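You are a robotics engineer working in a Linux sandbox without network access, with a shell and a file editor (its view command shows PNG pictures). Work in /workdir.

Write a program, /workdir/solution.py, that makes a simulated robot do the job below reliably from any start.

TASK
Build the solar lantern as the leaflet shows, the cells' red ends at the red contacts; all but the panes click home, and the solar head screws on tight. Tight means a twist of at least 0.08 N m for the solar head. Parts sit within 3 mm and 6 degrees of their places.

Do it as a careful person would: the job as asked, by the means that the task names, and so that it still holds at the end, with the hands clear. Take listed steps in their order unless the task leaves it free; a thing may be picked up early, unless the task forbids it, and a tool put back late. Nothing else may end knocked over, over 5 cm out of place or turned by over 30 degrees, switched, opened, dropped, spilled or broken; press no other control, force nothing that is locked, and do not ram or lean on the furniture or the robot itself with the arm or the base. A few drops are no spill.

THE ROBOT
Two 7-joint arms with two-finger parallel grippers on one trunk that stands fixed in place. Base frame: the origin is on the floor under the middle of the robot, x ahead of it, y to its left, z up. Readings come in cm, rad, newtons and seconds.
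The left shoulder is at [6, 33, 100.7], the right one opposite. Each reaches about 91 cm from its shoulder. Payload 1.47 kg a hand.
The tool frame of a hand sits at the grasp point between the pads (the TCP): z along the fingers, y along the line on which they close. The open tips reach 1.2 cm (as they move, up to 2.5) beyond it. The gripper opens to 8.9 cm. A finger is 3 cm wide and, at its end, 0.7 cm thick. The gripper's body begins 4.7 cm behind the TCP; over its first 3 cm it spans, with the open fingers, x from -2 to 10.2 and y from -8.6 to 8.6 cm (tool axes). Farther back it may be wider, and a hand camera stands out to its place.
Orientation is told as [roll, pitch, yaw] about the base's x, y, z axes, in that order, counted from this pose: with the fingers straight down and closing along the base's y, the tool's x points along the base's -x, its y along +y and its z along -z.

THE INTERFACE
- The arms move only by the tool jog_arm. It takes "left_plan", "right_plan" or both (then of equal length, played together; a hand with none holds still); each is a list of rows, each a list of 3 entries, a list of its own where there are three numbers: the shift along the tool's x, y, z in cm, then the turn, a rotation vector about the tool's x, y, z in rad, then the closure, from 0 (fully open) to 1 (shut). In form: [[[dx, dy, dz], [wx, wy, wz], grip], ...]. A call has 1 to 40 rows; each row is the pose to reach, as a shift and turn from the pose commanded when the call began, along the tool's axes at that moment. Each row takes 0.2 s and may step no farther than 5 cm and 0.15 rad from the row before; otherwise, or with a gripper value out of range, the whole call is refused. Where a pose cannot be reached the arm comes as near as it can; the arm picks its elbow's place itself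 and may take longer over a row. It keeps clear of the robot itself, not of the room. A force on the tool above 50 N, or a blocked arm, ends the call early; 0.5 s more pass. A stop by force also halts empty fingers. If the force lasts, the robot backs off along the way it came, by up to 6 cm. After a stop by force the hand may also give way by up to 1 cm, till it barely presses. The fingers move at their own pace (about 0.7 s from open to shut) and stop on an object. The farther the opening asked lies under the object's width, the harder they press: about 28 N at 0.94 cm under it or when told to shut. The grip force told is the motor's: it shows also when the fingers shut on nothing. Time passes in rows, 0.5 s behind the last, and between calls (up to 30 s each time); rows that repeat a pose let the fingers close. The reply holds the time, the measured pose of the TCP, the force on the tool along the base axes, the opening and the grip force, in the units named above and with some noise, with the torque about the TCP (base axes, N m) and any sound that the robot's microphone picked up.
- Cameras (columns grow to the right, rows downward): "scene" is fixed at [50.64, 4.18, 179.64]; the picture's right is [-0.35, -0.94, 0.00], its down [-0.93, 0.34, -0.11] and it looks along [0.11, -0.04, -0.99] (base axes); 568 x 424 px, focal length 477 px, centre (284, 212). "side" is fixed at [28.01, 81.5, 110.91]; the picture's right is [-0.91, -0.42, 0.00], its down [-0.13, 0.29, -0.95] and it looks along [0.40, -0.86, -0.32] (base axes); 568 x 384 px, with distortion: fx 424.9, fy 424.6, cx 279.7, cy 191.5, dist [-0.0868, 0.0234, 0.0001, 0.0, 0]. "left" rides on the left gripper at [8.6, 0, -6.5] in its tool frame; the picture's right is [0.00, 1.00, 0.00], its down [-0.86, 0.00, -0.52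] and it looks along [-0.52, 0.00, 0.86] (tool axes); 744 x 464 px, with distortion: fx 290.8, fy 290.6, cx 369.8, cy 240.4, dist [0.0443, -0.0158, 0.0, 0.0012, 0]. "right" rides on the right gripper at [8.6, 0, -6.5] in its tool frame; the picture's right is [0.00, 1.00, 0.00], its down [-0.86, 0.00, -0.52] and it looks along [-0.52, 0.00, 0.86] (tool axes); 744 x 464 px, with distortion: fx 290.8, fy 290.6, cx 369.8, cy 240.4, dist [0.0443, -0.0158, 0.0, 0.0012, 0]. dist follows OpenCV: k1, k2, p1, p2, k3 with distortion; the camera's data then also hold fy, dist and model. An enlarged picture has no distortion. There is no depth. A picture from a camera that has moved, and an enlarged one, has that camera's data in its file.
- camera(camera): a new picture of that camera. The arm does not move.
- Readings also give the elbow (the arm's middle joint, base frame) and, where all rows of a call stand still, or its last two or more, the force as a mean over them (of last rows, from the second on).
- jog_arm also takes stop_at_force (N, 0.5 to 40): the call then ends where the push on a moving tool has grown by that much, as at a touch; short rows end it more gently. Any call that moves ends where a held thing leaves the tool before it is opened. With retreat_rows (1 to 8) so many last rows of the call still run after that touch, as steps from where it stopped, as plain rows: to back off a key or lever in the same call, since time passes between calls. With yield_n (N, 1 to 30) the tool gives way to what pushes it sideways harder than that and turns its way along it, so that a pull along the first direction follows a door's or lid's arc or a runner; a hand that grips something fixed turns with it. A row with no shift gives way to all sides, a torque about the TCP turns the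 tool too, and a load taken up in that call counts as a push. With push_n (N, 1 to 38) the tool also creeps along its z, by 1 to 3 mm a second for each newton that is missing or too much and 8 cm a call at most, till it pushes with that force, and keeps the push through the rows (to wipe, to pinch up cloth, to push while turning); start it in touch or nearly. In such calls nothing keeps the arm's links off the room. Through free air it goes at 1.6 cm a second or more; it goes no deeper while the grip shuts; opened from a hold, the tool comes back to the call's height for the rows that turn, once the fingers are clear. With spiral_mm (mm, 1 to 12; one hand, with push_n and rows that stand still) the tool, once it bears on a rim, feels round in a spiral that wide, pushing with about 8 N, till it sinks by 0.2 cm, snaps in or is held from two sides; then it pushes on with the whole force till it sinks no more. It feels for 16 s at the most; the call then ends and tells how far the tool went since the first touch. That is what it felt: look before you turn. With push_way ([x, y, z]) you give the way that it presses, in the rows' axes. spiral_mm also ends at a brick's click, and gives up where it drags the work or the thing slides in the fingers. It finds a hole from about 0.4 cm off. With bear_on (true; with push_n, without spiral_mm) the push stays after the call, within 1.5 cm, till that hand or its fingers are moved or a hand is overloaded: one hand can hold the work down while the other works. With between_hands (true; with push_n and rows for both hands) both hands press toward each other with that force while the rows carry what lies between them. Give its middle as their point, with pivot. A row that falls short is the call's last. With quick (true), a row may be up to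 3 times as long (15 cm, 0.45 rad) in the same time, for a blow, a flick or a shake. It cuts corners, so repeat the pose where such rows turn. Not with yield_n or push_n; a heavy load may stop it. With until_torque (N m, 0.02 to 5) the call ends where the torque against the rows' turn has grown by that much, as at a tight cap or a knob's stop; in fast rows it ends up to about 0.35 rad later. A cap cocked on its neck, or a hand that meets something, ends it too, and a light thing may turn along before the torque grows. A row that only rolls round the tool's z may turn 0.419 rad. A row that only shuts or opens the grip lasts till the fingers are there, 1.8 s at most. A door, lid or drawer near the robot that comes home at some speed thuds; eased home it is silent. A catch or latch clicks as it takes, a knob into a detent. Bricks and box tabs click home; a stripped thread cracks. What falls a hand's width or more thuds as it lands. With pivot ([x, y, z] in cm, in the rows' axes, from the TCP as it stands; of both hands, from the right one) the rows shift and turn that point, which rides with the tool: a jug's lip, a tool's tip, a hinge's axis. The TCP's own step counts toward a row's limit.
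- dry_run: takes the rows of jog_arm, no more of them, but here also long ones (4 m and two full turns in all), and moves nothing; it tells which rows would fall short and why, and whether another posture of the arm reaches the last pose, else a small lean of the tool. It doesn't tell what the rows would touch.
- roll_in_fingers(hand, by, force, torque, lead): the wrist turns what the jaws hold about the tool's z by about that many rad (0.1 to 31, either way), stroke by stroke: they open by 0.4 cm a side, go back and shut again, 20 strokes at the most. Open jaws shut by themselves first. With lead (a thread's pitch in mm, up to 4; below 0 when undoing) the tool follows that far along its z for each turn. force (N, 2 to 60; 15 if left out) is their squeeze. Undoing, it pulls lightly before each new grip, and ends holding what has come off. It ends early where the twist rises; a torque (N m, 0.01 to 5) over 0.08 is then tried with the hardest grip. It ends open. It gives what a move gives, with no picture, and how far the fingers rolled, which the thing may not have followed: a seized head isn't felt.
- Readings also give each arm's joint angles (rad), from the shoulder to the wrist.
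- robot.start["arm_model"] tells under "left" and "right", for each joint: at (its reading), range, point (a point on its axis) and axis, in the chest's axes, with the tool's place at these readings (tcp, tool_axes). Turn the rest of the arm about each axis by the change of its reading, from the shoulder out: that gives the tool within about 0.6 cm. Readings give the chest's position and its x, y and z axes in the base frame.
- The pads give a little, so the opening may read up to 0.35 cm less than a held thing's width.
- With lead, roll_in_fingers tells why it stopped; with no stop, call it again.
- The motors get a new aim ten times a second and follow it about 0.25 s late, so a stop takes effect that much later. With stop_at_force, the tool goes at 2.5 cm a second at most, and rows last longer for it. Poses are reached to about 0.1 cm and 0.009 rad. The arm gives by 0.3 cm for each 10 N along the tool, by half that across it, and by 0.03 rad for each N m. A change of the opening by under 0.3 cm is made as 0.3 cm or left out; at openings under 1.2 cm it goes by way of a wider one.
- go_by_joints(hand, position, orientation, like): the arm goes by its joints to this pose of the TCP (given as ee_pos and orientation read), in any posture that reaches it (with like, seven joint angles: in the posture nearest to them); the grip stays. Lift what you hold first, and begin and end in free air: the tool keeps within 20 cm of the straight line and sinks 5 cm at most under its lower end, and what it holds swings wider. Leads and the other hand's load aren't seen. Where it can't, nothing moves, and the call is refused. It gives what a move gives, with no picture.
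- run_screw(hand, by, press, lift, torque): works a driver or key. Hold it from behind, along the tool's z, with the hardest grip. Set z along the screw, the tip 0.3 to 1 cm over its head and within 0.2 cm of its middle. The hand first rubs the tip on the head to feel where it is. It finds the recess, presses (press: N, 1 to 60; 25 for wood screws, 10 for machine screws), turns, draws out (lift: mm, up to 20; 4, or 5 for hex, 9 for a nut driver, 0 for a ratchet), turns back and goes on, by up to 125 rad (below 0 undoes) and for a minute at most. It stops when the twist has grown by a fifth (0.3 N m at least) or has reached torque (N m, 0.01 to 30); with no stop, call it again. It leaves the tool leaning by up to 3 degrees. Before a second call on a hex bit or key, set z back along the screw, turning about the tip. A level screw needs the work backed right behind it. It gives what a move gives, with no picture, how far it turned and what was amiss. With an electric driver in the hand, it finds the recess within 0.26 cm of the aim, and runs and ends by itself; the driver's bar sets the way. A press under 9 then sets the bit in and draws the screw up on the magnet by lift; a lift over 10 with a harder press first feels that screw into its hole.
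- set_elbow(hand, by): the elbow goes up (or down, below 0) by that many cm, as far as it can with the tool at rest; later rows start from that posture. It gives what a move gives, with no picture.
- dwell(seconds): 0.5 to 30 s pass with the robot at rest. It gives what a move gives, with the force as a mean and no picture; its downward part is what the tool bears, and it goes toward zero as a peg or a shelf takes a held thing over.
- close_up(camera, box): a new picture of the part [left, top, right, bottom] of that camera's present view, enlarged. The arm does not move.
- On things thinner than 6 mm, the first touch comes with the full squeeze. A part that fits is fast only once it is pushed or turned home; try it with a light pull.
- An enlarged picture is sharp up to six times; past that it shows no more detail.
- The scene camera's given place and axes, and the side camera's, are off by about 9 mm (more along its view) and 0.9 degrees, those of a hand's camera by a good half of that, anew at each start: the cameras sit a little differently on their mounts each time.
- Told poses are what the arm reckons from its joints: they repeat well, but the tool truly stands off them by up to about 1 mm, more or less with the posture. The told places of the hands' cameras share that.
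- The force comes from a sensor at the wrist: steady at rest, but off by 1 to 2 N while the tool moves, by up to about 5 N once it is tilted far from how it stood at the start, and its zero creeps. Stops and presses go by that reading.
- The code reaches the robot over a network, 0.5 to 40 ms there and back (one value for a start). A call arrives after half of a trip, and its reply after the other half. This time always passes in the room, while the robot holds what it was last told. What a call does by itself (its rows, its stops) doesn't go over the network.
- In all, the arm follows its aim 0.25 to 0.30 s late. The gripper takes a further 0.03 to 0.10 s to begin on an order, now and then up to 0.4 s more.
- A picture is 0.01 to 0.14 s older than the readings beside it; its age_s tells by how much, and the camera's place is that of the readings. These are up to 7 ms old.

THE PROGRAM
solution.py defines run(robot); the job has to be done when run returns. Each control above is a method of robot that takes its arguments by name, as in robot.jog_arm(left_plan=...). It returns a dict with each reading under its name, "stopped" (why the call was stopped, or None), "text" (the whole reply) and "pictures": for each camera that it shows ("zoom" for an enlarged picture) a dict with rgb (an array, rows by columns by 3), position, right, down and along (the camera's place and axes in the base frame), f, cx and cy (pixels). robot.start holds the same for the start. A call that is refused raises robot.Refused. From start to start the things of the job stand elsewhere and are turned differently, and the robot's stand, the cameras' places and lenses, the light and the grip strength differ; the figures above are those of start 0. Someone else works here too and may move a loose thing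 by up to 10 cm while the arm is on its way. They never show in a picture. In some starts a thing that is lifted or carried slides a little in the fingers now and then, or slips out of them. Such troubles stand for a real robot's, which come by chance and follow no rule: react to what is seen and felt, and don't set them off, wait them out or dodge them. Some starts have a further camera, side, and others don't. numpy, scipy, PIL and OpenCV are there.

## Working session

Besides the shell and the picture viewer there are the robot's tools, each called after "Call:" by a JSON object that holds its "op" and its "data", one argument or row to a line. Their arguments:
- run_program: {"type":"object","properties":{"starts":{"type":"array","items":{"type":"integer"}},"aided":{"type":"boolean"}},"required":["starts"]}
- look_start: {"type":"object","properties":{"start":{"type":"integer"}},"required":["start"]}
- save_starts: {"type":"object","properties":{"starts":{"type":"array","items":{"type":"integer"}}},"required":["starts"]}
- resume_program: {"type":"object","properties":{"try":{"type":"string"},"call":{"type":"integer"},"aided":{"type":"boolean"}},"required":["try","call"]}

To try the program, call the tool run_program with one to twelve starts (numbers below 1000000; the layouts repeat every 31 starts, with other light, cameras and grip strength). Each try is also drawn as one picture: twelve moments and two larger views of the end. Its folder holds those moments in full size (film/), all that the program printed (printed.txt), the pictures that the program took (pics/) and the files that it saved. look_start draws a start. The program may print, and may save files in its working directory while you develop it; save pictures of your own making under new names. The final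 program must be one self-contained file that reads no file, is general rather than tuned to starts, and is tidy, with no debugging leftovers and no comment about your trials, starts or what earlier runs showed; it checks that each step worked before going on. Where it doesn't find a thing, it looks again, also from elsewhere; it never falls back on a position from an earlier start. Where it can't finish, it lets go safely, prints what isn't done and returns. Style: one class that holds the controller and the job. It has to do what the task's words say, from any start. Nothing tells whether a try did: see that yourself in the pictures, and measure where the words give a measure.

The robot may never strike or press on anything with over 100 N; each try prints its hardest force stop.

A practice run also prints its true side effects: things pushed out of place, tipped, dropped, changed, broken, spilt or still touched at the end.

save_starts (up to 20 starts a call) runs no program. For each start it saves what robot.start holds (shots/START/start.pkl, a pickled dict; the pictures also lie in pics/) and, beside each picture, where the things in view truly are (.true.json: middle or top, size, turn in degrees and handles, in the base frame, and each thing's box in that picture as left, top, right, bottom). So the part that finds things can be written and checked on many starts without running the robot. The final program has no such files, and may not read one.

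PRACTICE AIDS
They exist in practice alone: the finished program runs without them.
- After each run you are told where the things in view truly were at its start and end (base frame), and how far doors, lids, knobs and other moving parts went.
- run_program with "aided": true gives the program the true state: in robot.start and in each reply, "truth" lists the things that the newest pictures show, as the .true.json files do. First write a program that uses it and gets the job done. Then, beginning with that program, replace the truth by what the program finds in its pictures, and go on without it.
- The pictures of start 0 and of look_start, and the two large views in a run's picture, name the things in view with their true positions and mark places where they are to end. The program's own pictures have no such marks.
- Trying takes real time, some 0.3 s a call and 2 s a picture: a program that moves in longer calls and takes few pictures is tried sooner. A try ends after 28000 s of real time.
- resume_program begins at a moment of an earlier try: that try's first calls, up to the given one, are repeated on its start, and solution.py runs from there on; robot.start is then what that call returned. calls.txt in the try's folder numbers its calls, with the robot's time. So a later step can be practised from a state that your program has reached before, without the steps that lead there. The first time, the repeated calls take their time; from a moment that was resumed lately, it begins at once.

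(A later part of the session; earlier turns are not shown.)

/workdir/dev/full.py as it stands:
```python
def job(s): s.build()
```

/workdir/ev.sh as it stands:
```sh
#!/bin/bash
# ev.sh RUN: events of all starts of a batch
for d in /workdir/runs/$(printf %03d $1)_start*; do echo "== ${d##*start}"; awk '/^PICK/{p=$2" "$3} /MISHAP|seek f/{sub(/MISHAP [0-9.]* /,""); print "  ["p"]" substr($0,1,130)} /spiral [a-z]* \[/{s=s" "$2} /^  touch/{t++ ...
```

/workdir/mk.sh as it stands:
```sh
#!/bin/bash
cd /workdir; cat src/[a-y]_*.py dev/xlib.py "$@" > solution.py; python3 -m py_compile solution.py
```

```bash
cd /workdir; P=1 python3 dev/cs.py 37_29:2 37_27:2; cat dev/fake.py | head -70
```

```text
37_29 2 post True [ 73.01 -18.83  74.77] [0.95 0.32 0.  ]  [] 14s
     NOPLAN [] t cannot be taken to its place 4s
37_27 2 post True [ 65.5  -27.7   77.25] [-0.99  0.15 -0.01] askew [] 12s
     NOPLAN [] t cannot be taken to its place 6s
"""kinematic planner test on the true layouts"""
import sys, glob, pickle, time, traceback
sys.path.insert(0,'/workdir/dev')
exec(compile(''.join(open(f).read() for f in sorted(glob.glob('/workdir/src/[a-y]_*.py'))),'all','exec'))
np.set_printoptions(precision=2,suppress=True,linewidth=200)
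K={k.name:k for k in (BASE,CELL,COVER,CANDLE,POST,PANE,ROOF,HEAD,REST,HOLDER,RACK)}
class R:
    class Refused(Exception): pass
class F(LanternBuilder):
    def __init__(s,start):
        r=R(); r.start=start; super().__init__(r); s.q={h:np.array(start[h+'_joint angles']) for h in HANDS}; s.w=dict.fromkeys(HANDS,WIDEST); s.log=[]
    def reading(s,h,n): return s.q[h]
    def tool(s,h): return s.arm(h,s.q[h])[0]
    def opening(s,h): return round(s.w[h],2)
    def fingers(s,h,w): s.w[h]=min(w,WIDEST)
    def glide(s,h,g,*a,**k):
        q=s.posture(h,g)
        if q is None: raise Mishap('glide unreachable')
        s.q[h]=q
    def swing(s,h,p,q): s.q[h]=q
    def persist(s,a,*r): return a(*r)
    def feel_table(s): pass
    def withdraw(s):
        for h in HANDS: s.park(h)
    def pick(s,p):
        s.fingers(p.hand,p.hold.width+p.slack); s.travel(p.hand,shift(z=HOVER)@p.thing.pose@p.grip); s.w[p.hand]=p.hold.width
        s.load,p.thing.grip,p.thing.stowed,p.thing.hold=p.thing,inverse(p.grip),False,p.hold
        t=lambda T: math.acos(min(1,-(T@p.grip)[2,2]))
        s.log.append(f"{p.thing.kind.name[-4:]}{p.hand[0].upper()}"+(f"{t(p.thing.pose):.1f}/{t(p.target):.1f}" if t(p.thing.pose)+t(p.target)>.05 else '')+(f"[{p.cost:.1f}]" if p.cost>2.5 else ''))
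    def set_down(s,p):
        s.travel(p.hand,shift(z=HOVER)@p.target@p.grip); s.update(p.thing,p.target); s.load=None; s.log[-1]+=f">({p.target[0,3]:.0f},{p.target[1,3]:.0f})"
    def look(s,*a): raise StopIteration
    def insert(s,p):
        s.travel(p.hand,shift(z=p.thing.kind.lead)@p.target@p.grip); s.update(p.thing,shift(z=p.thing.kind.lead)@p.target)
        if p.thing.kind is PANE:
            try: s.side_views(p.thing); s.log.append('noside')
            except StopIteration: pass
        s.glide(p.hand,shift(z=p.hold.drop)@p.target@p.grip); s.let_go(p.hand); p.thing.pose=p.target; p.thing.seat=inverse(s.base.pose)@p.target
    def world(s,D):
        s.room=D['room']; s.front=D['front']; s.unknown=[]
        for n,p,f in D['things']: s.add(K[n],p)
        for t,(n,p,f) in zip(s.things,D['things']):
            t.home=None if f is None else s.things[f]; t.stowed=f is not None and n!='cell'
            if n=='cell': t.home=[o for o in s.things if o.kind is REST][0]
        s.base=s.things[0]; s.base.seat=np.eye(4)
    def survey(s):
        s.world(s.data)
        for h in HANDS: s.q[h]=s.posture(h,PARK[h])
if __name__=='__main__':
    st=pickle.load(open('/workdir/shots/0/start.pkl','rb'))
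    import io
    for n in sys.argv[1:]:
        f=F(st); f.data=pickle.load(open(f'/workdir/dev/worlds/{n}.pkl','rb')); t0=time.time()
        with contextlib.redirect_stdout(io.StringIO()) as o: f.build()
        print(n,f"({f.data['things'][0][1][0,3]:.0f},{f.data['things'][0][1][1,3]:.0f})",*[l for l in f.log if len(l)>5],o.getvalue().strip().replace('The lantern is built.','')[:70],f'{time.time()-t0:.0f}s',flush=True)
```

```bash
cd /workdir; ./mk.sh dev/full.py
```

```text
(no output)
```

Call:
{"op": "run_program", "data": {
  "starts": [164,165,166,167,168,169,171,173,174,176,178,184]
}}

```text
start 164: the program ran to its end; ended at 795 s after 392 calls; force stops 0; side effects: none; picture: runs/038_start164/film.png
truly, at the start (base frame, cm): lantern base middle [67.9, 7.9, 75.8], turned -25.0 degrees; lantern pane middle [62.5, -19.6, 79.6], turned -1.0 degrees; lantern pane middle [62.4, -24.0, 79.6], turned -1.0 degrees; lantern pane middle [62.3, -28.4, 79.6], turned -1.0 degrees; lantern pane middle [62.3, -32.7, 79.6], turned -1.0 degrees; rechargeable cell middle [49.7, 12.0, 75.2], turned -86.0 degrees; rechargeable cell middle [53.9, 12.3, 75.2], turned -86.0 degrees; battery cover middle [50.9, -5.2, 74.9], turned -77.0 degrees; electric candle middle [61.6, -9.3, 75.7], turned 69.0 degrees; corner post middle [51.3, -22.1, 80.6], turned -92.0 degrees; corner post middle [51.2, -26.9, 80.6], turned -92.0 degrees; corner post middle [51.0, -31.7, 80.6], turned -92.0 degrees; corner post middle [50.9, -36.5, 80.6], turned -92.0 degrees; lantern roof middle [69.0, 35.3, 77.0], turned -13.0 degrees; solar head middle [51.5, 22.8, 75.1], turned 119.0 degrees; cell rest middle [51.8, 12.2, 74.4], turned -86.0 degrees
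truly, at the end (base frame, cm): lantern base middle [55.0, 0.9, 75.8], turned -1.0 degrees; lantern pane middle [59.7, 0.8, 82.7], turned 89.0 degrees; lantern pane middle [54.9, -3.7, 82.7], turned -1.0 degrees; lantern pane middle [55.2, 5.4, 82.7], turned -1.0 degrees; lantern pane middle [50.5, 0.9, 82.7], turned 89.0 degrees; rechargeable cell middle [55.1, 2.5, 76.3], turned -1.0 degrees; rechargeable cell middle [55.0, -0.7, 76.3], turned -1.0 degrees; battery cover middle [55.0, 0.9, 78.2], turned -91.0 degrees; electric candle middle [55.0, 0.9, 81.1], turned 96.0 degrees; corner post middle [59.6, -3.8, 82.1], turned 179.0 degrees; corner post middle [59.7, 5.4, 82.1], turned -91.0 degrees; corner post middle [50.4, -3.6, 82.1], turned -91.0 degrees; corner post middle [50.5, 5.6, 82.1], turned -91.0 degrees; lantern roof middle [55.0, 0.9, 90.1], turned -91.0 degrees; solar head middle [55.0, 0.9, 93.0], turned -80.0 degrees; post holder middle [51.1, -29.3, 75.1], turned -92.0 degrees
The lantern is built.

start 165: the program ran to its end; ended at 821 s after 381 calls; force stops 0; side effects: none; picture: runs/038_start165/film.png
truly, at the start (base frame, cm): lantern base middle [61.7, -6.3, 75.8], turned 79.0 degrees; lantern pane middle [62.2, -24.0, 79.6], turned -9.0 degrees; lantern pane middle [61.5, -28.3, 79.6], turned -9.0 degrees; lantern pane middle [60.8, -32.7, 79.6], turned -9.0 degrees; lantern pane middle [60.2, -37.0, 79.6], turned -9.0 degrees; rechargeable cell middle [44.3, 16.0, 75.2], turned -81.0 degrees; rechargeable cell middle [48.5, 16.6, 75.2], turned -81.0 degrees; battery cover middle [45.1, 5.7, 74.9], turned 167.0 degrees; electric candle middle [44.9, -9.6, 75.7], turned -18.0 degrees; corner post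 middle [47.3, -18.4, 80.6], turned -91.0 degrees; corner post middle [47.2, -23.2, 80.6], turned -91.0 degrees; corner post middle [47.1, -28.0, 80.6], turned -91.0 degrees; corner post middle [47.1, -32.8, 80.6], turned -91.0 degrees; lantern roof middle [64.1, 15.3, 77.0], turned -26.0 degrees; solar head middle [64.1, 29.1, 75.1], turned -93.0 degrees; post holder middle [47.2, -25.6, 75.1], turned -91.0 degrees
truly, at the end (base frame, cm): lantern base middle [58.3, -5.5, 75.8], turned -22.0 degrees; lantern pane middle [62.6, -7.3, 82.7], turned 68.0 degrees; lantern pane middle [56.6, -9.9, 82.7], turned -22.0 degrees; lantern pane middle [60.0, -1.3, 82.7], turned -22.0 degrees; lantern pane middle [54.0, -3.9, 82.7], turned 68.0 degrees; rechargeable cell middle [58.9, -4.1, 76.3], turned -22.0 degrees; rechargeable cell middle [57.7, -7.0, 76.3], turned -22.0 degrees; battery cover middle [58.3, -5.5, 78.2], turned 158.0 degrees; electric candle middle [58.3, -5.5, 81.1], turned -147.0 degrees; corner post middle [60.8, -11.5, 82.1], turned 158.0 degrees; corner post middle [64.2, -3.0, 82.1], turned -112.0 degrees; corner post middle [52.3, -8.1, 82.1], turned -111.0 degrees; corner post middle [55.7, 0.5, 82.1], turned -111.0 degrees; lantern roof middle [58.3, -5.5, 90.1], turned -112.0 degrees; solar head middle [58.3, -5.5, 93.0], turned 12.0 degrees; post holder middle [47.2, -25.6, 75.1], turned -91.0 degrees
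The lantern is built.

start 166: the program ran to its end; ended at 755 s after 344 calls; force stops 0; side effects: none; picture: runs/038_start166/film.png
truly, at the start (base frame, cm): lantern base middle [54.9, 0.9, 75.8], turned 55.0 degrees; lantern pane middle [59.3, -19.8, 79.6], turned -5.0 degrees; lantern pane middle [58.9, -24.2, 79.6], turned -5.0 degrees; lantern pane middle [58.5, -28.6, 79.6], turned -5.0 degrees; lantern pane middle [58.2, -33.0, 79.6], turned -5.0 degrees; rechargeable cell middle [37.9, 12.3, 75.2], turned -91.0 degrees; rechargeable cell middle [42.1, 12.2, 75.2], turned -91.0 degrees; battery cover middle [40.7, -0.8, 74.9], turned -89.0 degrees; electric candle middle [38.7, -10.0, 75.7], turned -97.0 degrees; corner post middle [42.9, -24.7, 80.6], turned -119.0 degrees; corner post middle [40.6, -28.9, 80.6], turned -119.0 degrees; corner post middle [38.2, -33.1, 80.6], turned -119.0 degrees; corner post middle [35.9, -37.3, 80.6], turned -119.0 degrees; lantern roof middle [57.8, 24.7, 77.0], turned -115.0 degrees; solar head middle [41.5, 25.6, 75.1], turned -18.0 degrees; cell rest middle [40.0, 12.3, 74.4], turned -91.0 degrees
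truly, at the end (base frame, cm): lantern base middle [54.9, 1.0, 75.8], turned 44.0 degrees; lantern pane middle [58.1, -2.4, 82.7], turned 44.0 degrees; lantern pane middle [58.3, 4.2, 82.7], turned -46.0 degrees; lantern pane middle [51.6, -2.2, 82.7], turned -46.0 degrees; lantern pane middle [51.7, 4.3, 82.7], turned 44.0 degrees; rechargeable cell middle [56.1, -0.2, 76.3], turned 44.0 degrees; rechargeable cell middle [53.9, 2.1, 76.3], turned 44.0 degrees; battery cover middle [54.9, 1.0, 78.2], turned -136.0 degrees; electric candle middle [54.9, 1.0, 81.1], turned -113.0 degrees; corner post middle [61.5, 0.8, 82.1], turned -136.0 degrees; corner post middle [54.8, -5.5, 82.1], turned -136.0 degrees; corner post middle [55.1, 7.5, 82.1], turned -136.0 degrees; corner post middle [48.4, 1.1, 82.1], turned -46.0 degrees; lantern roof middle [54.9, 1.0, 90.1], turned -137.0 degrees; solar head middle [54.9, 1.0, 93.0], turned 125.0 degrees; post holder middle [39.4, -31.0, 75.1], turned -119.0 degrees
The lantern is built.

start 167: the program ran to its end; ended at 837 s after 388 calls; force stops 0; side effects: none; picture: runs/038_start167/film.png
truly, at the start (base frame, cm): lantern base middle [52.2, -9.3, 75.8], turned -12.0 degrees; lantern pane middle [49.8, -24.1, 79.6], turned 10.0 degrees; lantern pane middle [50.6, -28.4, 79.6], turned 10.0 degrees; lantern pane middle [51.4, -32.8, 79.6], turned 10.0 degrees; lantern pane middle [52.2, -37.1, 79.6], turned 10.0 degrees; rechargeable cell middle [35.2, 15.2, 75.2], turned -101.0 degrees; rechargeable cell middle [39.3, 14.3, 75.2], turned -101.0 degrees; battery cover middle [36.3, -0.3, 74.9], turned -2.0 degrees; electric candle middle [55.7, 5.3, 75.7], turned -51.0 degrees;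 corner post middle [36.1, -22.2, 80.6], turned -90.0 degrees; corner post middle [36.2, -27.0, 80.6], turned -90.0 degrees; corner post middle [36.2, -31.8, 80.6], turned -90.0 degrees; corner post middle [36.2, -36.6, 80.6], turned -90.0 degrees; lantern roof middle [61.4, 20.0, 77.0], turned -78.0 degrees; solar head middle [38.2, 27.1, 75.1], turned -74.0 degrees; post holder middle [36.2, -29.4, 75.1], turned -90.0 degrees
truly, at the end (base frame, cm): lantern base middle [52.5, -9.0, 75.8], turned -37.0 degrees; lantern pane middle [56.1, -11.8, 82.7], turned 53.0 degrees; lantern pane middle [55.3, -5.4, 82.7], turned -37.0 degrees; lantern pane middle [49.7, -12.7, 82.7], turned -37.0 degrees; lantern pane middle [48.8, -6.3, 82.7], turned 53.0 degrees; rechargeable cell middle [53.5, -7.8, 76.3], turned -37.0 degrees; rechargeable cell middle [51.6, -10.3, 76.3], turned -37.0 degrees; battery cover middle [52.5, -9.0, 78.2], turned -37.0 degrees; electric candle middle [52.5, -9.0, 81.1], turned 55.0 degrees; corner post middle [59.0, -8.1, 82.1], turned -37.0 degrees; corner post middle [53.4, -15.5, 82.1], turned -127.0 degrees; corner post middle [51.6, -2.6, 82.1], turned -37.0 degrees; corner post middle [46.1, -9.9, 82.1], turned -127.0 degrees; lantern roof middle [52.5, -9.0, 90.1], turned -127.0 degrees; solar head middle [52.5, -9.0, 93.0], turned 48.0 degrees; post holder middle [36.2, -29.4, 75.1], turned -90.0 degrees
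The lantern is built.

start 168: the program ran to its end; ended at 807 s after 403 calls; force stops 0; side effects: none; picture: runs/038_start168/film.png
truly, at the start (base frame, cm): lantern base middle [67.2, -6.4, 75.8], turned -46.0 degrees; lantern pane middle [71.9, -23.7, 79.6], turned 17.0 degrees; lantern pane middle [73.2, -27.9, 79.6], turned 17.0 degrees; lantern pane middle [74.5, -32.1, 79.6], turned 17.0 degrees; lantern pane middle [75.9, -36.3, 79.6], turned 17.0 degrees; rechargeable cell middle [55.9, 17.2, 75.2], turned -61.0 degrees; rechargeable cell middle [59.5, 19.2, 75.2], turned -61.0 degrees; battery cover middle [67.8, 36.8, 74.9], turned 64.0 degrees; electric candle middle [53.9, -4.2, 75.7], turned 78.0 degrees; corner post middle [53.8, -21.3, 80.6], turned -73.0 degrees; corner post middle [55.2, -25.8, 80.6], turned -73.0 degrees; corner post middle [56.7, -30.4, 80.6], turned -73.0 degrees; corner post middle [58.1, -35.0, 80.6], turned -73.0 degrees; lantern roof middle [72.7, 14.8, 77.0], turned -63.0 degrees; solar head middle [51.2, 29.5, 75.1], turned 107.0 degrees; cell rest middle [57.7, 18.2, 74.4], turned -61.0 degrees
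truly, at the end (base frame, cm): lantern base middle [57.6, -6.1, 75.8], turned -15.0 degrees; lantern pane middle [62.1, -7.3, 82.7], turned 76.0 degrees; lantern pane middle [56.5, -10.7, 82.7], turned -15.0 degrees; lantern pane middle [58.8, -1.6, 82.7], turned -15.0 degrees; lantern pane middle [53.2, -5.0, 82.7], turned 75.0 degrees; rechargeable cell middle [58.1, -4.6, 76.3], turned -15.0 degrees; rechargeable cell middle [57.2, -7.7, 76.3], turned -15.0 degrees; battery cover middle [57.6, -6.1, 78.2], turned -15.0 degrees; electric candle middle [57.6, -6.1, 81.1], turned 77.0 degrees; corner post middle [60.9, -11.8, 82.1], turned -104.0 degrees; corner post middle [63.3, -2.9, 82.1], turned -105.0 degrees; corner post middle [52.0, -9.4, 82.1], turned -15.0 degrees; corner post middle [54.4, -0.5, 82.1], turned -105.0 degrees; lantern roof middle [57.6, -6.1, 90.1], turned -105.0 degrees; solar head middle [57.6, -6.1, 93.0], turned -130.0 degrees; post holder middle [55.9, -28.1, 75.1], turned -73.0 degrees
The lantern is built.

start 169: the program ran to its end; ended at 824 s after 400 calls; force stops 0; side effects: none; picture: runs/038_start169/film.png
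truly, at the start (base frame, cm): lantern base middle [69.1, -6.5, 75.8], turned 61.0 degrees; lantern pane middle [68.2, -23.6, 79.6], turned -28.0 degrees; lantern pane middle [66.2, -27.5, 79.6], turned -28.0 degrees; lantern pane middle [64.1, -31.4, 79.6], turned -28.0 degrees; lantern pane middle [62.1, -35.3, 79.6], turned -28.0 degrees; rechargeable cell middle [50.9, 11.2, 75.2], turned -76.0 degrees; rechargeable cell middle [55.0, 12.2, 75.2], turned -76.0 degrees; battery cover middle [53.6, 0.1, 74.9], turned 19.0 degrees; electric candle middle [68.5, 7.2, 75.7], turned 176.0 degrees; corner post middle [50.5, -16.3, 80.6], turned -85.0 degrees; corner post middle [50.9, -21.0, 80.6], turned -85.0 degrees; corner post middle [51.2, -25.8, 80.6], turned -85.0 degrees; corner post middle [51.6, -30.6, 80.6], turned -85.0 degrees; lantern roof middle [69.8, 18.5, 77.0], turned -2.0 degrees; solar head middle [54.3, 30.2, 75.1], turned -75.0 degrees; cell rest middle [52.9, 11.7, 74.4], turned -76.0 degrees
truly, at the end (base frame, cm): lantern base middle [58.1, -3.0, 75.8], turned -11.0 degrees; lantern pane middle [62.6, -3.8, 82.7], turned 79.0 degrees; lantern pane middle [59.0, 1.5, 82.7], turned -11.0 degrees; lantern pane middle [57.2, -7.5, 82.7], turned -11.0 degrees; lantern pane middle [53.6, -2.1, 82.7], turned 79.0 degrees; rechargeable cell middle [57.8, -4.6, 76.3], turned -11.0 degrees; rechargeable cell middle [58.4, -1.4, 76.3], turned -11.0 degrees; battery cover middle [58.1, -3.0, 78.2], turned -11.0 degrees; electric candle middle [58.1, -3.0, 81.1], turned 45.0 degrees; corner post middle [63.5, 0.6, 82.1], turned 169.0 degrees; corner post middle [61.7, -8.4, 82.1], turned -101.0 degrees; corner post middle [54.5, 2.4, 82.1],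 turned -102.0 degrees; corner post middle [52.7, -6.6, 82.1], turned -101.0 degrees; lantern roof middle [58.1, -3.0, 90.1], turned -11.0 degrees; solar head middle [58.1, -3.0, 93.0], turned 52.0 degrees; post holder middle [51.0, -23.4, 75.1], turned -85.0 degrees
The lantern is built.

start 171: the program ran to its end; ended at 810 s after 361 calls; force stops 0; side effects: none; picture: runs/038_start171/film.png
truly, at the start (base frame, cm): lantern base middle [71.0, -6.0, 75.8], turned -90.0 degrees; lantern pane middle [73.3, -26.9, 79.6], turned 10.0 degrees; lantern pane middle [74.1, -31.3, 79.6], turned 10.0 degrees; lantern pane middle [74.9, -35.6, 79.6], turned 10.0 degrees; lantern pane middle [75.6, -39.9, 79.6], turned 10.0 degrees; rechargeable cell middle [57.0, 7.0, 75.2], turned -86.0 degrees; rechargeable cell middle [61.2, 7.3, 75.2], turned -86.0 degrees; battery cover middle [57.3, -10.2, 74.9], turned 144.0 degrees; electric candle middle [80.5, -17.9, 75.7], turned -97.0 degrees; corner post middle [61.8, -26.9, 80.6], turned -98.0 degrees; corner post middle [61.1, -31.7, 80.6], turned -98.0 degrees; corner post middle [60.4, -36.4, 80.6], turned -98.0 degrees; corner post middle [59.8, -41.2, 80.6], turned -98.0 degrees; lantern roof middle [75.1, 23.8, 77.0], turned 149.0 degrees; solar head middle [74.8, 8.6, 75.1], turned 140.0 degrees; post holder middle [60.8, -34.1, 75.1], turned -98.0 degrees
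truly, at the end (base frame, cm): lantern base middle [58.9, -4.9, 75.8], turned -180.0 degrees; lantern pane middle [73.3, -26.9, 79.6], turned 10.0 degrees; lantern pane middle [74.1, -31.3, 79.6], turned 10.0 degrees; lantern pane middle [74.9, -35.6, 79.6], turned 10.0 degrees; lantern pane middle [75.6, -39.9, 79.6], turned 10.0 degrees; rechargeable cell middle [58.9, -3.2, 76.3], turned -180.0 degrees; rechargeable cell middle [58.9, -6.4, 76.3], turned -180.0 degrees; battery cover middle [58.9, -4.9, 78.2], turned -180.0 degrees; electric candle middle [58.9, -4.9, 81.1], turned -40.0 degrees; corner post middle [63.5, -9.4, 82.1], turned -180.0 degrees; corner post middle [63.5, -0.2, 82.1], turned -90.0 degrees; corner post middle [18.8, -2.2, 5.4], turned 29.0 degrees; corner post middle [54.3, -9.5, 82.1], turned -90.0 degrees; lantern roof middle [75.1, 23.8, 77.0], turned 149.0 degrees; solar head middle [74.8, 8.6, 75.1], turned 140.0 degrees; post holder middle [60.7, -34.1, 75.1], turned -98.0 degrees
Stopped: the post lies so that it cannot be taken to its place. Not built in: post, pane, pane, pane, pane, roof, solar head.

start 173: the program ran to its end; ended at 910 s after 445 calls; force stops 0; side effects: none; picture: runs/038_start173/film.png
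truly, at the start (base frame, cm): lantern base middle [75.6, -1.6, 75.8], turned -131.0 degrees; lantern pane middle [67.6, -18.5, 79.6], turned 8.0 degrees; lantern pane middle [68.2, -22.9, 79.6], turned 8.0 degrees; lantern pane middle [68.8, -27.2, 79.6], turned 8.0 degrees; lantern pane middle [69.4, -31.6, 79.6], turned 8.0 degrees; rechargeable cell middle [61.5, 17.8, 75.2], turned -69.0 degrees; rechargeable cell middle [65.4, 19.3, 75.2], turned -69.0 degrees; battery cover middle [56.7, -5.0, 74.9], turned -65.0 degrees; electric candle middle [69.3, -42.0, 75.7], turned -69.0 degrees; corner post middle [55.0, -22.5, 80.6], turned -84.0 degrees; corner post middle [55.5, -27.2, 80.6], turned -84.0 degrees; corner post middle [56.0, -32.0, 80.6], turned -84.0 degrees; corner post middle [56.6, -36.8, 80.6], turned -84.0 degrees; lantern roof middle [79.2, 17.0, 77.0], turned -159.0 degrees; solar head middle [58.4, 30.0, 75.1], turned 158.0 degrees; cell rest middle [63.4, 18.5, 74.4], turned -69.0 degrees
truly, at the end (base frame, cm): lantern base middle [59.3, -4.7, 75.8], turned 156.0 degrees; lantern pane middle [63.5, -6.5, 82.7], turned 67.0 degrees; lantern pane middle [57.5, -9.0, 82.7], turned -23.0 degrees; lantern pane middle [61.1, -0.4, 82.7], turned -23.0 degrees; lantern pane middle [55.0, -2.9, 82.7], turned 67.0 degrees; rechargeable cell middle [59.9, -3.3, 76.3], turned 156.0 degrees; rechargeable cell middle [58.6, -6.2, 76.3], turned 157.0 degrees; battery cover middle [59.3, -4.7, 78.2], turned -23.0 degrees; electric candle middle [59.3, -4.7, 81.1], turned -147.0 degrees; corner post middle [61.6, -10.8, 82.1], turned -114.0 degrees; corner post middle [65.3, -2.4, 82.1], turned -114.0 degrees; corner post middle [53.2, -7.1,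 82.1], turned -114.0 degrees; corner post middle [56.9, 1.3, 82.1], turned -114.0 degrees; lantern roof middle [59.3, -4.7, 90.1], turned 156.0 degrees; solar head middle [59.3, -4.7, 93.0], turned -95.0 degrees; post holder middle [55.8, -29.6, 75.1], turned -84.0 degrees
The lantern is built.

start 174: the program ran to its end; ended at 796 s after 397 calls; force stops 0; side effects: none; picture: runs/038_start174/film.png
truly, at the start (base frame, cm): lantern base middle [74.4, -0.3, 75.8], turned 82.0 degrees; lantern pane middle [67.5, -16.9, 79.6], turned -18.0 degrees; lantern pane middle [66.1, -21.1, 79.6], turned -18.0 degrees; lantern pane middle [64.7, -25.2, 79.6], turned -18.0 degrees; lantern pane middle [63.4, -29.4, 79.6], turned -18.0 degrees; rechargeable cell middle [50.9, 9.0, 75.2], turned -90.0 degrees; rechargeable cell middle [55.1, 9.0, 75.2], turned -90.0 degrees; battery cover middle [57.5, -6.2, 74.9], turned -166.0 degrees; electric candle middle [57.3, 0.0, 75.7], turned -41.0 degrees; corner post middle [49.8, -26.5, 80.6], turned -80.0 degrees; corner post middle [50.6, -31.3, 80.6], turned -80.0 degrees; corner post middle [51.4, -36.0, 80.6], turned -80.0 degrees; corner post middle [52.2, -40.7, 80.6], turned -80.0 degrees; lantern roof middle [67.7, 24.0, 77.0], turned -39.0 degrees; solar head middle [52.2, 19.1, 75.1], turned 53.0 degrees; post holder middle [51.0, -33.6, 75.1], turned -80.0 degrees
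truly, at the end (base frame, cm): lantern base middle [58.3, -2.5, 75.8], turned -20.0 degrees; lantern pane middle [62.6, -4.0, 82.7], turned 71.0 degrees; lantern pane middle [56.7, -6.9, 82.7], turned -19.0 degrees; lantern pane middle [59.8, 1.9, 82.7], turned -19.0 degrees; lantern pane middle [53.9, -1.0, 82.7], turned 70.0 degrees; rechargeable cell middle [58.8, -1.1, 76.3], turned -19.0 degrees; rechargeable cell middle [57.8, -4.1, 76.3], turned -19.0 degrees; battery cover middle [58.3, -2.5, 78.2], turned -110.0 degrees; electric candle middle [58.3, -2.5, 81.1], turned -94.0 degrees; corner post middle [61.1, -8.4, 82.1], turned -110.0 degrees; corner post middle [64.2, 0.3, 82.1], turned -109.0 degrees; corner post middle [52.4, -5.3, 82.1], turned -20.0 degrees; corner post middle [55.5, 3.3, 82.1], turned -110.0 degrees; lantern roof middle [58.3, -2.5, 90.1], turned -110.0 degrees; solar head middle [58.3, -2.5, 93.0], turned 176.0 degrees; post holder middle [51.0, -33.6, 75.1], turned -80.0 degrees
The lantern is built.

start 176: the program ran to its end; ended at 823 s after 401 calls; force stops 0; side effects: none; picture: runs/038_start176/film.png
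truly, at the start (base frame, cm): lantern base middle [73.8, 0.3, 75.8], turned -99.0 degrees; lantern pane middle [66.8, -22.6, 79.6], turned 9.0 degrees; lantern pane middle [67.5, -27.0, 79.6], turned 9.0 degrees; lantern pane middle [68.2, -31.3, 79.6], turned 9.0 degrees; lantern pane middle [68.9, -35.7, 79.6], turned 9.0 degrees; rechargeable cell middle [57.1, 14.0, 75.2], turned -100.0 degrees; rechargeable cell middle [61.2, 13.2, 75.2], turned -100.0 degrees; battery cover middle [57.3, -10.9, 74.9], turned -169.0 degrees; electric candle middle [81.6, -14.0, 75.7], turned -96.0 degrees; corner post middle [56.2, -20.4, 80.6], turned -93.0 degrees; corner post middle [55.9, -25.2, 80.6], turned -93.0 degrees; corner post middle [55.7, -30.0, 80.6], turned -93.0 degrees; corner post middle [55.4, -34.8, 80.6], turned -93.0 degrees; lantern roof middle [74.5, 20.0, 77.0], turned -153.0 degrees; solar head middle [57.7, 27.6, 75.1], turned -7.0 degrees; cell rest middle [59.2, 13.6, 74.4], turned -100.0 degrees
truly, at the end (base frame, cm): lantern base middle [58.9, -4.8, 75.8], turned 170.0 degrees; lantern pane middle [63.4, -5.6, 82.7], turned 80.0 degrees; lantern pane middle [58.1, -9.2, 82.7], turned -10.0 degrees; lantern pane middle [59.8, -0.2, 82.7], turned -10.0 degrees; lantern pane middle [54.4, -4.0, 82.7], turned 80.0 degrees; rechargeable cell middle [58.6, -6.4, 76.3], turned 170.0 degrees; rechargeable cell middle [59.2, -3.2, 76.3], turned 169.0 degrees; battery cover middle [58.9, -4.8, 78.2], turned 170.0 degrees; electric candle middle [58.9, -4.8, 81.1], turned 93.0 degrees; corner post middle [62.6, -10.1, 82.1], turned 170.0 degrees; corner post middle [64.3, -1.1, 82.1], turned -101.0 degrees; corner post middle [53.5, -8.5, 82.1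], turned -100.0 degrees; corner post middle [55.2, 0.6, 82.1], turned -100.0 degrees; lantern roof middle [58.9, -4.8, 90.1], turned 170.0 degrees; solar head middle [58.9, -4.8, 93.0], turned 134.0 degrees; post holder middle [55.8, -27.6, 75.1], turned -93.0 degrees
The lantern is built.

start 178: the program ran to its end; ended at 897 s after 432 calls; force stops 0; side effects: none; picture: runs/038_start178/film.png
truly, at the start (base frame, cm): lantern base middle [69.0, 0.4, 75.8], turned 106.0 degrees; lantern pane middle [70.1, -28.3, 79.6], turned 5.0 degrees; lantern pane middle [70.5, -32.6, 79.6], turned 5.0 degrees; lantern pane middle [70.9, -37.0, 79.6], turned 5.0 degrees; lantern pane middle [71.3, -41.4, 79.6], turned 5.0 degrees; rechargeable cell middle [51.1, 13.6, 75.2], turned -122.0 degrees; rechargeable cell middle [54.7, 11.4, 75.2], turned -122.0 degrees; battery cover middle [53.8, -7.3, 74.9], turned -168.0 degrees; electric candle middle [76.5, -16.2, 75.7], turned -143.0 degrees; corner post middle [57.9, -21.1, 80.6], turned -93.0 degrees; corner post middle [57.7, -25.9, 80.6], turned -93.0 degrees; corner post middle [57.4, -30.7, 80.6], turned -93.0 degrees; corner post middle [57.2, -35.5, 80.6], turned -93.0 degrees; lantern roof middle [84.4, 17.7, 77.0], turned 5.0 degrees; solar head middle [68.5, 28.1, 75.1], turned 31.0 degrees; cell rest middle [52.9, 12.5, 74.4], turned -122.0 degrees
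truly, at the end (base frame, cm): lantern base middle [58.4, -3.8, 75.8], turned 62.0 degrees; lantern pane middle [62.5, -5.9, 82.7], turned 62.0 degrees; lantern pane middle [56.4, -7.8, 82.7], turned -28.0 degrees; lantern pane middle [60.6, 0.3, 82.7], turned -28.0 degrees; lantern pane middle [54.4, -1.7, 82.7], turned 62.0 degrees; rechargeable cell middle [59.9, -4.5, 76.3], turned 62.0 degrees; rechargeable cell middle [57.0, -3.0, 76.3], turned 62.0 degrees; battery cover middle [58.4, -3.8, 78.2], turned 152.0 degrees; electric candle middle [58.4, -3.8, 81.1], turned -174.0 degrees; corner post middle [60.3, -10.0, 82.1], turned 152.0 degrees; corner post middle [64.7, -1.9, 82.1], turned -118.0 degrees; corner post middle [52.2, -5.7, 82.1], turned -117.0 degrees; corner post middle [56.5, 2.5, 82.1], turned -117.0 degrees; lantern roof middle [58.4, -3.8, 90.1], turned -118.0 degrees; solar head middle [58.4, -3.8, 93.0], turned 137.0 degrees; post holder middle [57.5, -28.3, 75.1], turned -93.0 degrees
The lantern is built.

start 184: the program ran to its end; ended at 796 s after 382 calls; force stops 0; side effects: none; picture: runs/038_start184/film.png
truly, at the start (base frame, cm): lantern base middle [79.4, 3.8, 75.8], turned -61.0 degrees; lantern pane middle [73.1, -24.0, 79.6], turned 6.0 degrees; lantern pane middle [73.6, -28.4, 79.6], turned 6.0 degrees; lantern pane middle [74.0, -32.7, 79.6], turned 6.0 degrees; lantern pane middle [74.5, -37.1, 79.6], turned 6.0 degrees; rechargeable cell middle [60.3, 13.2, 75.2], turned -99.0 degrees; rechargeable cell middle [64.4, 12.6, 75.2], turned -99.0 degrees; battery cover middle [62.6, -1.4, 74.9], turned -111.0 degrees; electric candle middle [79.6, -14.8, 75.7], turned -61.0 degrees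; corner post middle [62.5, -19.0, 80.6], turned -96.0 degrees; corner post middle [62.1, -23.8, 80.6], turned -96.0 degrees; corner post middle [61.6, -28.6, 80.6], turned -96.0 degrees; corner post middle [61.1, -33.4, 80.6], turned -96.0 degrees; lantern roof middle [73.5, 28.9, 77.0], turned -70.0 degrees; solar head middle [59.0, 33.3, 75.1], turned -176.0 degrees; cell rest middle [62.4, 12.9, 74.4], turned -99.0 degrees
truly, at the end (base frame, cm): lantern base middle [64.1, 0.3, 75.8], turned -17.0 degrees; lantern pane middle [68.5, -1.1, 82.7], turned 73.0 degrees; lantern pane middle [62.8, -4.2, 82.7], turned -17.0 degrees; lantern pane middle [65.4, 4.6, 82.7], turned -17.0 degrees; lantern pane middle [59.6, 1.5, 82.7], turned 73.0 degrees; rechargeable cell middle [64.5, 1.8, 76.3], turned -17.0 degrees; rechargeable cell middle [63.6, -1.3, 76.3], turned -17.0 degrees; battery cover middle [64.1, 0.3, 78.2], turned -107.0 degrees; electric candle middle [64.1, 0.3, 81.1], turned -162.0 degrees; corner post middle [67.1, -5.5, 82.1], turned 163.0 degrees; corner post middle [69.8, 3.3, 82.1], turned 163.0 degrees; corner post middle [61.0, 6.0, 82.1], turned -107.0 degrees; corner post middle [58.3, -2.8, 82.1], turned -107.0 degrees; lantern roof middle [64.1, 0.3, 90.1], turned -107.0 degrees; solar head middle [64.1, 0.3, 93.0], turned -39.0 degrees
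The lantern is built.
```

```bash
cd /workdir; ./ev.sh 38
```

```text
== 164
  touches 14 spirals 
== 165
  touches 14 spirals 
== 166
  touches 14 spirals 
== 167
  [candle right]  the candle is not between the pads
  [candle right]  seek found [51.93 10.62 75.68] [ 0.61 -0.79 -0.  ]  None
  [roof left]  stopped in row 4 (left hand): the held thing left the tool; the commanded pose is now the measured one
  [roof left]  seek found [61.34 20.15 76.96] [ 0. -0.  1.]  None
  touches 14 spirals 
== 168
  [solar head]  the solar head is not where it was
  [solar head]  seek found [56.71 30.48 75.05] [ 0. -0.  1.]  None
  touches 15 spirals 
== 169
  [solar head]  the solar head is not where it was
  [solar head]  seek found [49.21 26.61 75.07] [0. 0. 1.]  None
  touches 14 spirals 
== 171
  [post right]  stopped (right hand): the held thing left the tool; the commanded pose is now the measured one
  [post right]  seek found [ 62.01 -38.22  74.76] [-0.13 -0.99 -0.  ]  None
  [post right]  the post lies so that it cannot be taken to its place
  touches 7 spirals 
== 173
  [roof left]  the base is not where it was
  [roof left]  seek found [59.06 -4.9  75.84] [0. 0. 1.]  None
  [roof left]  the base is not where it was
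  [roof left]  seek found [59.05 -4.88 75.83] [ 0. -0.  1.]  None
  [roof left]  the base is not where it was
  [roof left]  seek found [59.07 -4.86 75.82] [ 0. -0.  1.]  None
  touches 14 spirals 
== 174
  touches 14 spirals 
== 176
  touches 14 spirals 
== 178
  [post right]  stopped (right hand): the held thing left the tool; the commanded pose is now the measured one
  [post right]  seek found [ 61.16 -14.39  79.92] [0. 0. 1.]  None
  touches 14 spirals 
== 184
  touches 15 spirals 
```

```bash
cd /workdir; grep -v "zoomtext" runs/038_start171/log.txt | grep -B8 -A8 "held thing left" | cut -c1-220 | head -30; echo; grep -B6 -A2 "held thing left" runs/038_start178/log.txt | cut -c1-220; echo; grep -v "zoomtext" runs/038_start173/log.txt | sed -n '/PICK roof/,$p' | grep -v "go_b\|jog_\|review" | cut -c1-200 | head -50
```

```text
    219 384s go_b r [ 60.54 -36.24  94.02] F [-0.1  0.1  0.4] w 3.04 g 0.0 j3 -0.01  
    220 387s jog_ r [ 60.44 -36.57  90.47] F [-0.3  0.2  0.2] w 3.04 g 0.1 j3 -0.01 {'stop_at_force': 8} 
      fit post [45] [-0.09  0.05  0.01  0.    0.   -0.  ] 0.92
    222 388s jog_ r [ 60.34 -36.52  89.74] F [-0.2  0.4  0.6] w 3.01 g 0.1 j3 -0.01  
    223 390s jog_ r [ 60.43 -36.56  86.41] F [-0.1  0.   0.1] w 3.01 g 0.1 j3 -0.01 {'stop_at_force': 5} 
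    224 391s jog_ r [ 60.44 -36.54  86.43] F [0.  0.2 0.3] w 1.6 g 27.8 j3 -0.01  
    225 392s jog_ r [ 60.51 -36.54  90.48] F [-0.2  0.2 -0.2] w 1.6 g 28.1 j3 -0.01  
    226 393s jog_ r [ 60.5  -36.54  93.33] F [-0.4 -0.2 -0.4] w 1.6 g 27.6 j3 -0.02  
    227 395s go_b r [54.47 -9.64 93.34] F [-0.2  0.2  0.3] w 0.0 g 20.6 j3 0.02  ['stopped (right hand): the held thing left the tool; the commanded pose is now the measured one']
  MISHAP 395.0 stopped (right hand): the held thing left the tool; the commanded pose is now the measured one
    228 396s jog_ r [54.45 -9.74 96.33] F [-0.2  0.5  0.3] w 0.0 g 21.5 j3 0.02  ['heard: thud, thud']
  seek post [54.47 -9.79 73.96]
    230 398s go_b r [ 54.82 -14.97 100.69] F [-0.2  0.   0. ] w 0.0 g 21.6 j3 -0.02  
    231 400s jog_ r [ 54.86 -14.96 100.74] F [-0.3  0.1  0.4] w 8.9 g 0.0 j3 -0.02  
    233 405s go_b r [ 50.66  -6.18 100.74] F [-0.1  0.2  0.2] w 8.9 g 0.0 j3 0.08  
    235 408s go_b r [ 59.16  -7.55 100.65] F [-0.2  0.4  0.2] w 8.9 g 0.1 j3 -0.04  
      fit post holder [49] [-0.03  0.06 -0.02 -0.    0.   -0.  ] 1.0
      cand post [ 63.67 -36.3   74.76] 0.26 0.25

      fit post [37] [-0.05  0.04  0.04 -0.   -0.   -0.  ] 0.91
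    178 331s jog_ r [ 57.81 -21.1   89.6 ] F [ 0.3  0.3 -0.2] w 3.0 g 0.0 j3 0.05  
    179 334s jog_ r [ 57.82 -21.09  86.54] F [0.3 0.3 0. ] w 3.0 g 0.0 j3 0.05 {'stop_at_force': 5} 
    180 335s jog_ r [ 57.82 -21.09  86.54] F [ 0.5  0.2 -0.1] w 1.59 g 28.4 j3 0.05  
    181 336s jog_ r [ 57.81 -21.08  90.6 ] F [ 0.3  0.2 -0.1] w 1.59 g 27.7 j3 0.06  
    182 337s jog_ r [ 57.82 -21.06  93.37] F [ 0.3  0.3 -0.5] w 1.59 g 27.6 j3 0.06  
    183 340s go_b r [ 61.45 -12.69  93.62] F [0.4 1.2 0.4] w 0.0 g 22.8 j3 -0.01  ['stopped (right hand): the held thing left the tool; the commanded pose is now the measured one']
  MISHAP 339.5 stopped (right hand): the held thing left the tool; the commanded pose is now the measured one
    184 341s jog_ r [ 61.42 -12.82  96.57] F [ 0.1  0.1 -0.1] w 0.0 g 22.9 j3 -0.01  
  seek post [ 61.43 -12.87  73.92]

PICK roof left call 355 [79.22 17.05 74.  ] -> [59.03 -4.79 87.19] cost 1.59
      fit roof [84] [ 0.03 -0.12  0.08  0.    0.    0.  ] 0.66
      fit base [85] [-0.06  0.08 -0.    0.   -0.    0.  ] 0.97
      fit roof [85] [ 0.01  0.   -0.03  0.   -0.    0.  ] 0.7
      fit roof [85] [ 0.01  0.   -0.03  0.   -0.    0.  ] 0.71
  align roof [-0.17 -0.07  0.1   0.   -0.   -0.01]
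      fit base [86] [ 0. -0.  0.  0. -0. -0.] 0.0
  MISHAP 712.4 the base is not where it was
      fit roof [87] [-0.    0.01  0.01  0.   -0.   -0.  ] 0.72
      fit roof [87] [-0.    0.01  0.01  0.   -0.   -0.  ] 0.72
  seek base [59.07 -4.9  74.09]
      fit base [90] [ 0.02  0.   -0.06 -0.   -0.   -0.  ] 0.68
  seek found [59.06 -4.9  75.84] [0. 0. 1.]  None
PICK roof left call 384 [59.11 -4.86 92.11] -> [59.08 -4.89 87.14] cost 0.63
      fit base [91] [ 0. -0.  0. -0.  0.  0.] 0.0
  MISHAP 745.9 the base is not where it was
      fit roof [92] [-0.01  0.   -0.   -0.   -0.   -0.  ] 0.76
      fit roof [92] [-0.01  0.   -0.   -0.   -0.   -0.  ] 0.76
  seek base [59.05 -4.9  74.04]
      fit base [95] [ 0.01 -0.02 -0.   -0.   -0.    0.  ] 0.69
  seek found [59.05 -4.88 75.83] [ 0. -0.  1.]  None
PICK roof left call 400 [59.05 -4.84 92.02] -> [59.08 -4.89 87.13] cost 0.63
      fit base [96] [ 0.  0.  0. -0.  0.  0.] 0.0
  MISHAP 776.5 the base is not where it was
      fit roof [97] [-0.01 -0.   -0.   -0.   -0.   -0.  ] 0.74
      fit roof [97] [-0.01 -0.   -0.   -0.   -0.   -0.  ] 0.74
  seek base [59.04 -4.88 74.03]
      fit base [100] [-0.02 -0.03 -0.01 -0.   -0.   -0.  ] 0.66
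  seek found [59.07 -4.86 75.82] [ 0. -0.  1.]  None
PICK roof left call 416 [59.01 -4.84 92.03] -> [59.1  -4.87 87.12] cost 0.63
      fit base [101] [ 0.02  0.   -0.    0.    0.    0.  ] 1.0
      fit roof [101] [-0.  0. -0.  0. -0. -0.] 0.75
      fit roof [101] [-0.  0. -0. -0. -0. -0.] 0.75
  align roof [-0.01 -0.01 -0.1  -0.    0.   -0.  ]
  touch roof [ 0.01 -0.03  0.23]
  press 20 [59.2  -4.96 94.12] 
  press 30 [59.18 -4.98 94.01] heard: snap
      fit base [102] [-0.07  0.   -0.    0.   -0.    0.  ] 0.97
STEP 425 fit_part solar head
PICK solar head left call 425 [58.39 30.17 74.  ] -> [59.17 -4.88 91.92] cost 0.84
      fit solar head [103] [ 0.13 -0.19  0.04  0.    0.    0.06] 0.83
      fit base [104] [ 0.07  0.13  0.06 -0.   -0.    0.  ] 0.74
      fit solar head [104] [ 0.01  0.   -0.03 -0.    0.   -0.  ] 0.93
      fit solar head [104] [ 0.02  0.   -0.03 -0.    0.   -0.  ] 0.93
  align solar head [-0.07  0.14 -0.1  -0.   -0.   -0.  ]
      fit base [105] [-0.03 -0.    0.02 -0.    0.   -0.  ] 0.67
      fit solar head [105] [ 0.  0. -0. -0.  0. -0.] 0.93
      fit solar head [105] [ 0.01  0.   -0.   -0.    0.   -0.  ] 0.93
  align solar head [-0.02 -0.08 -0.01 -0.   -0.   -0.  ]
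  touch solar head [-0.04 -0.03  0.57]
```

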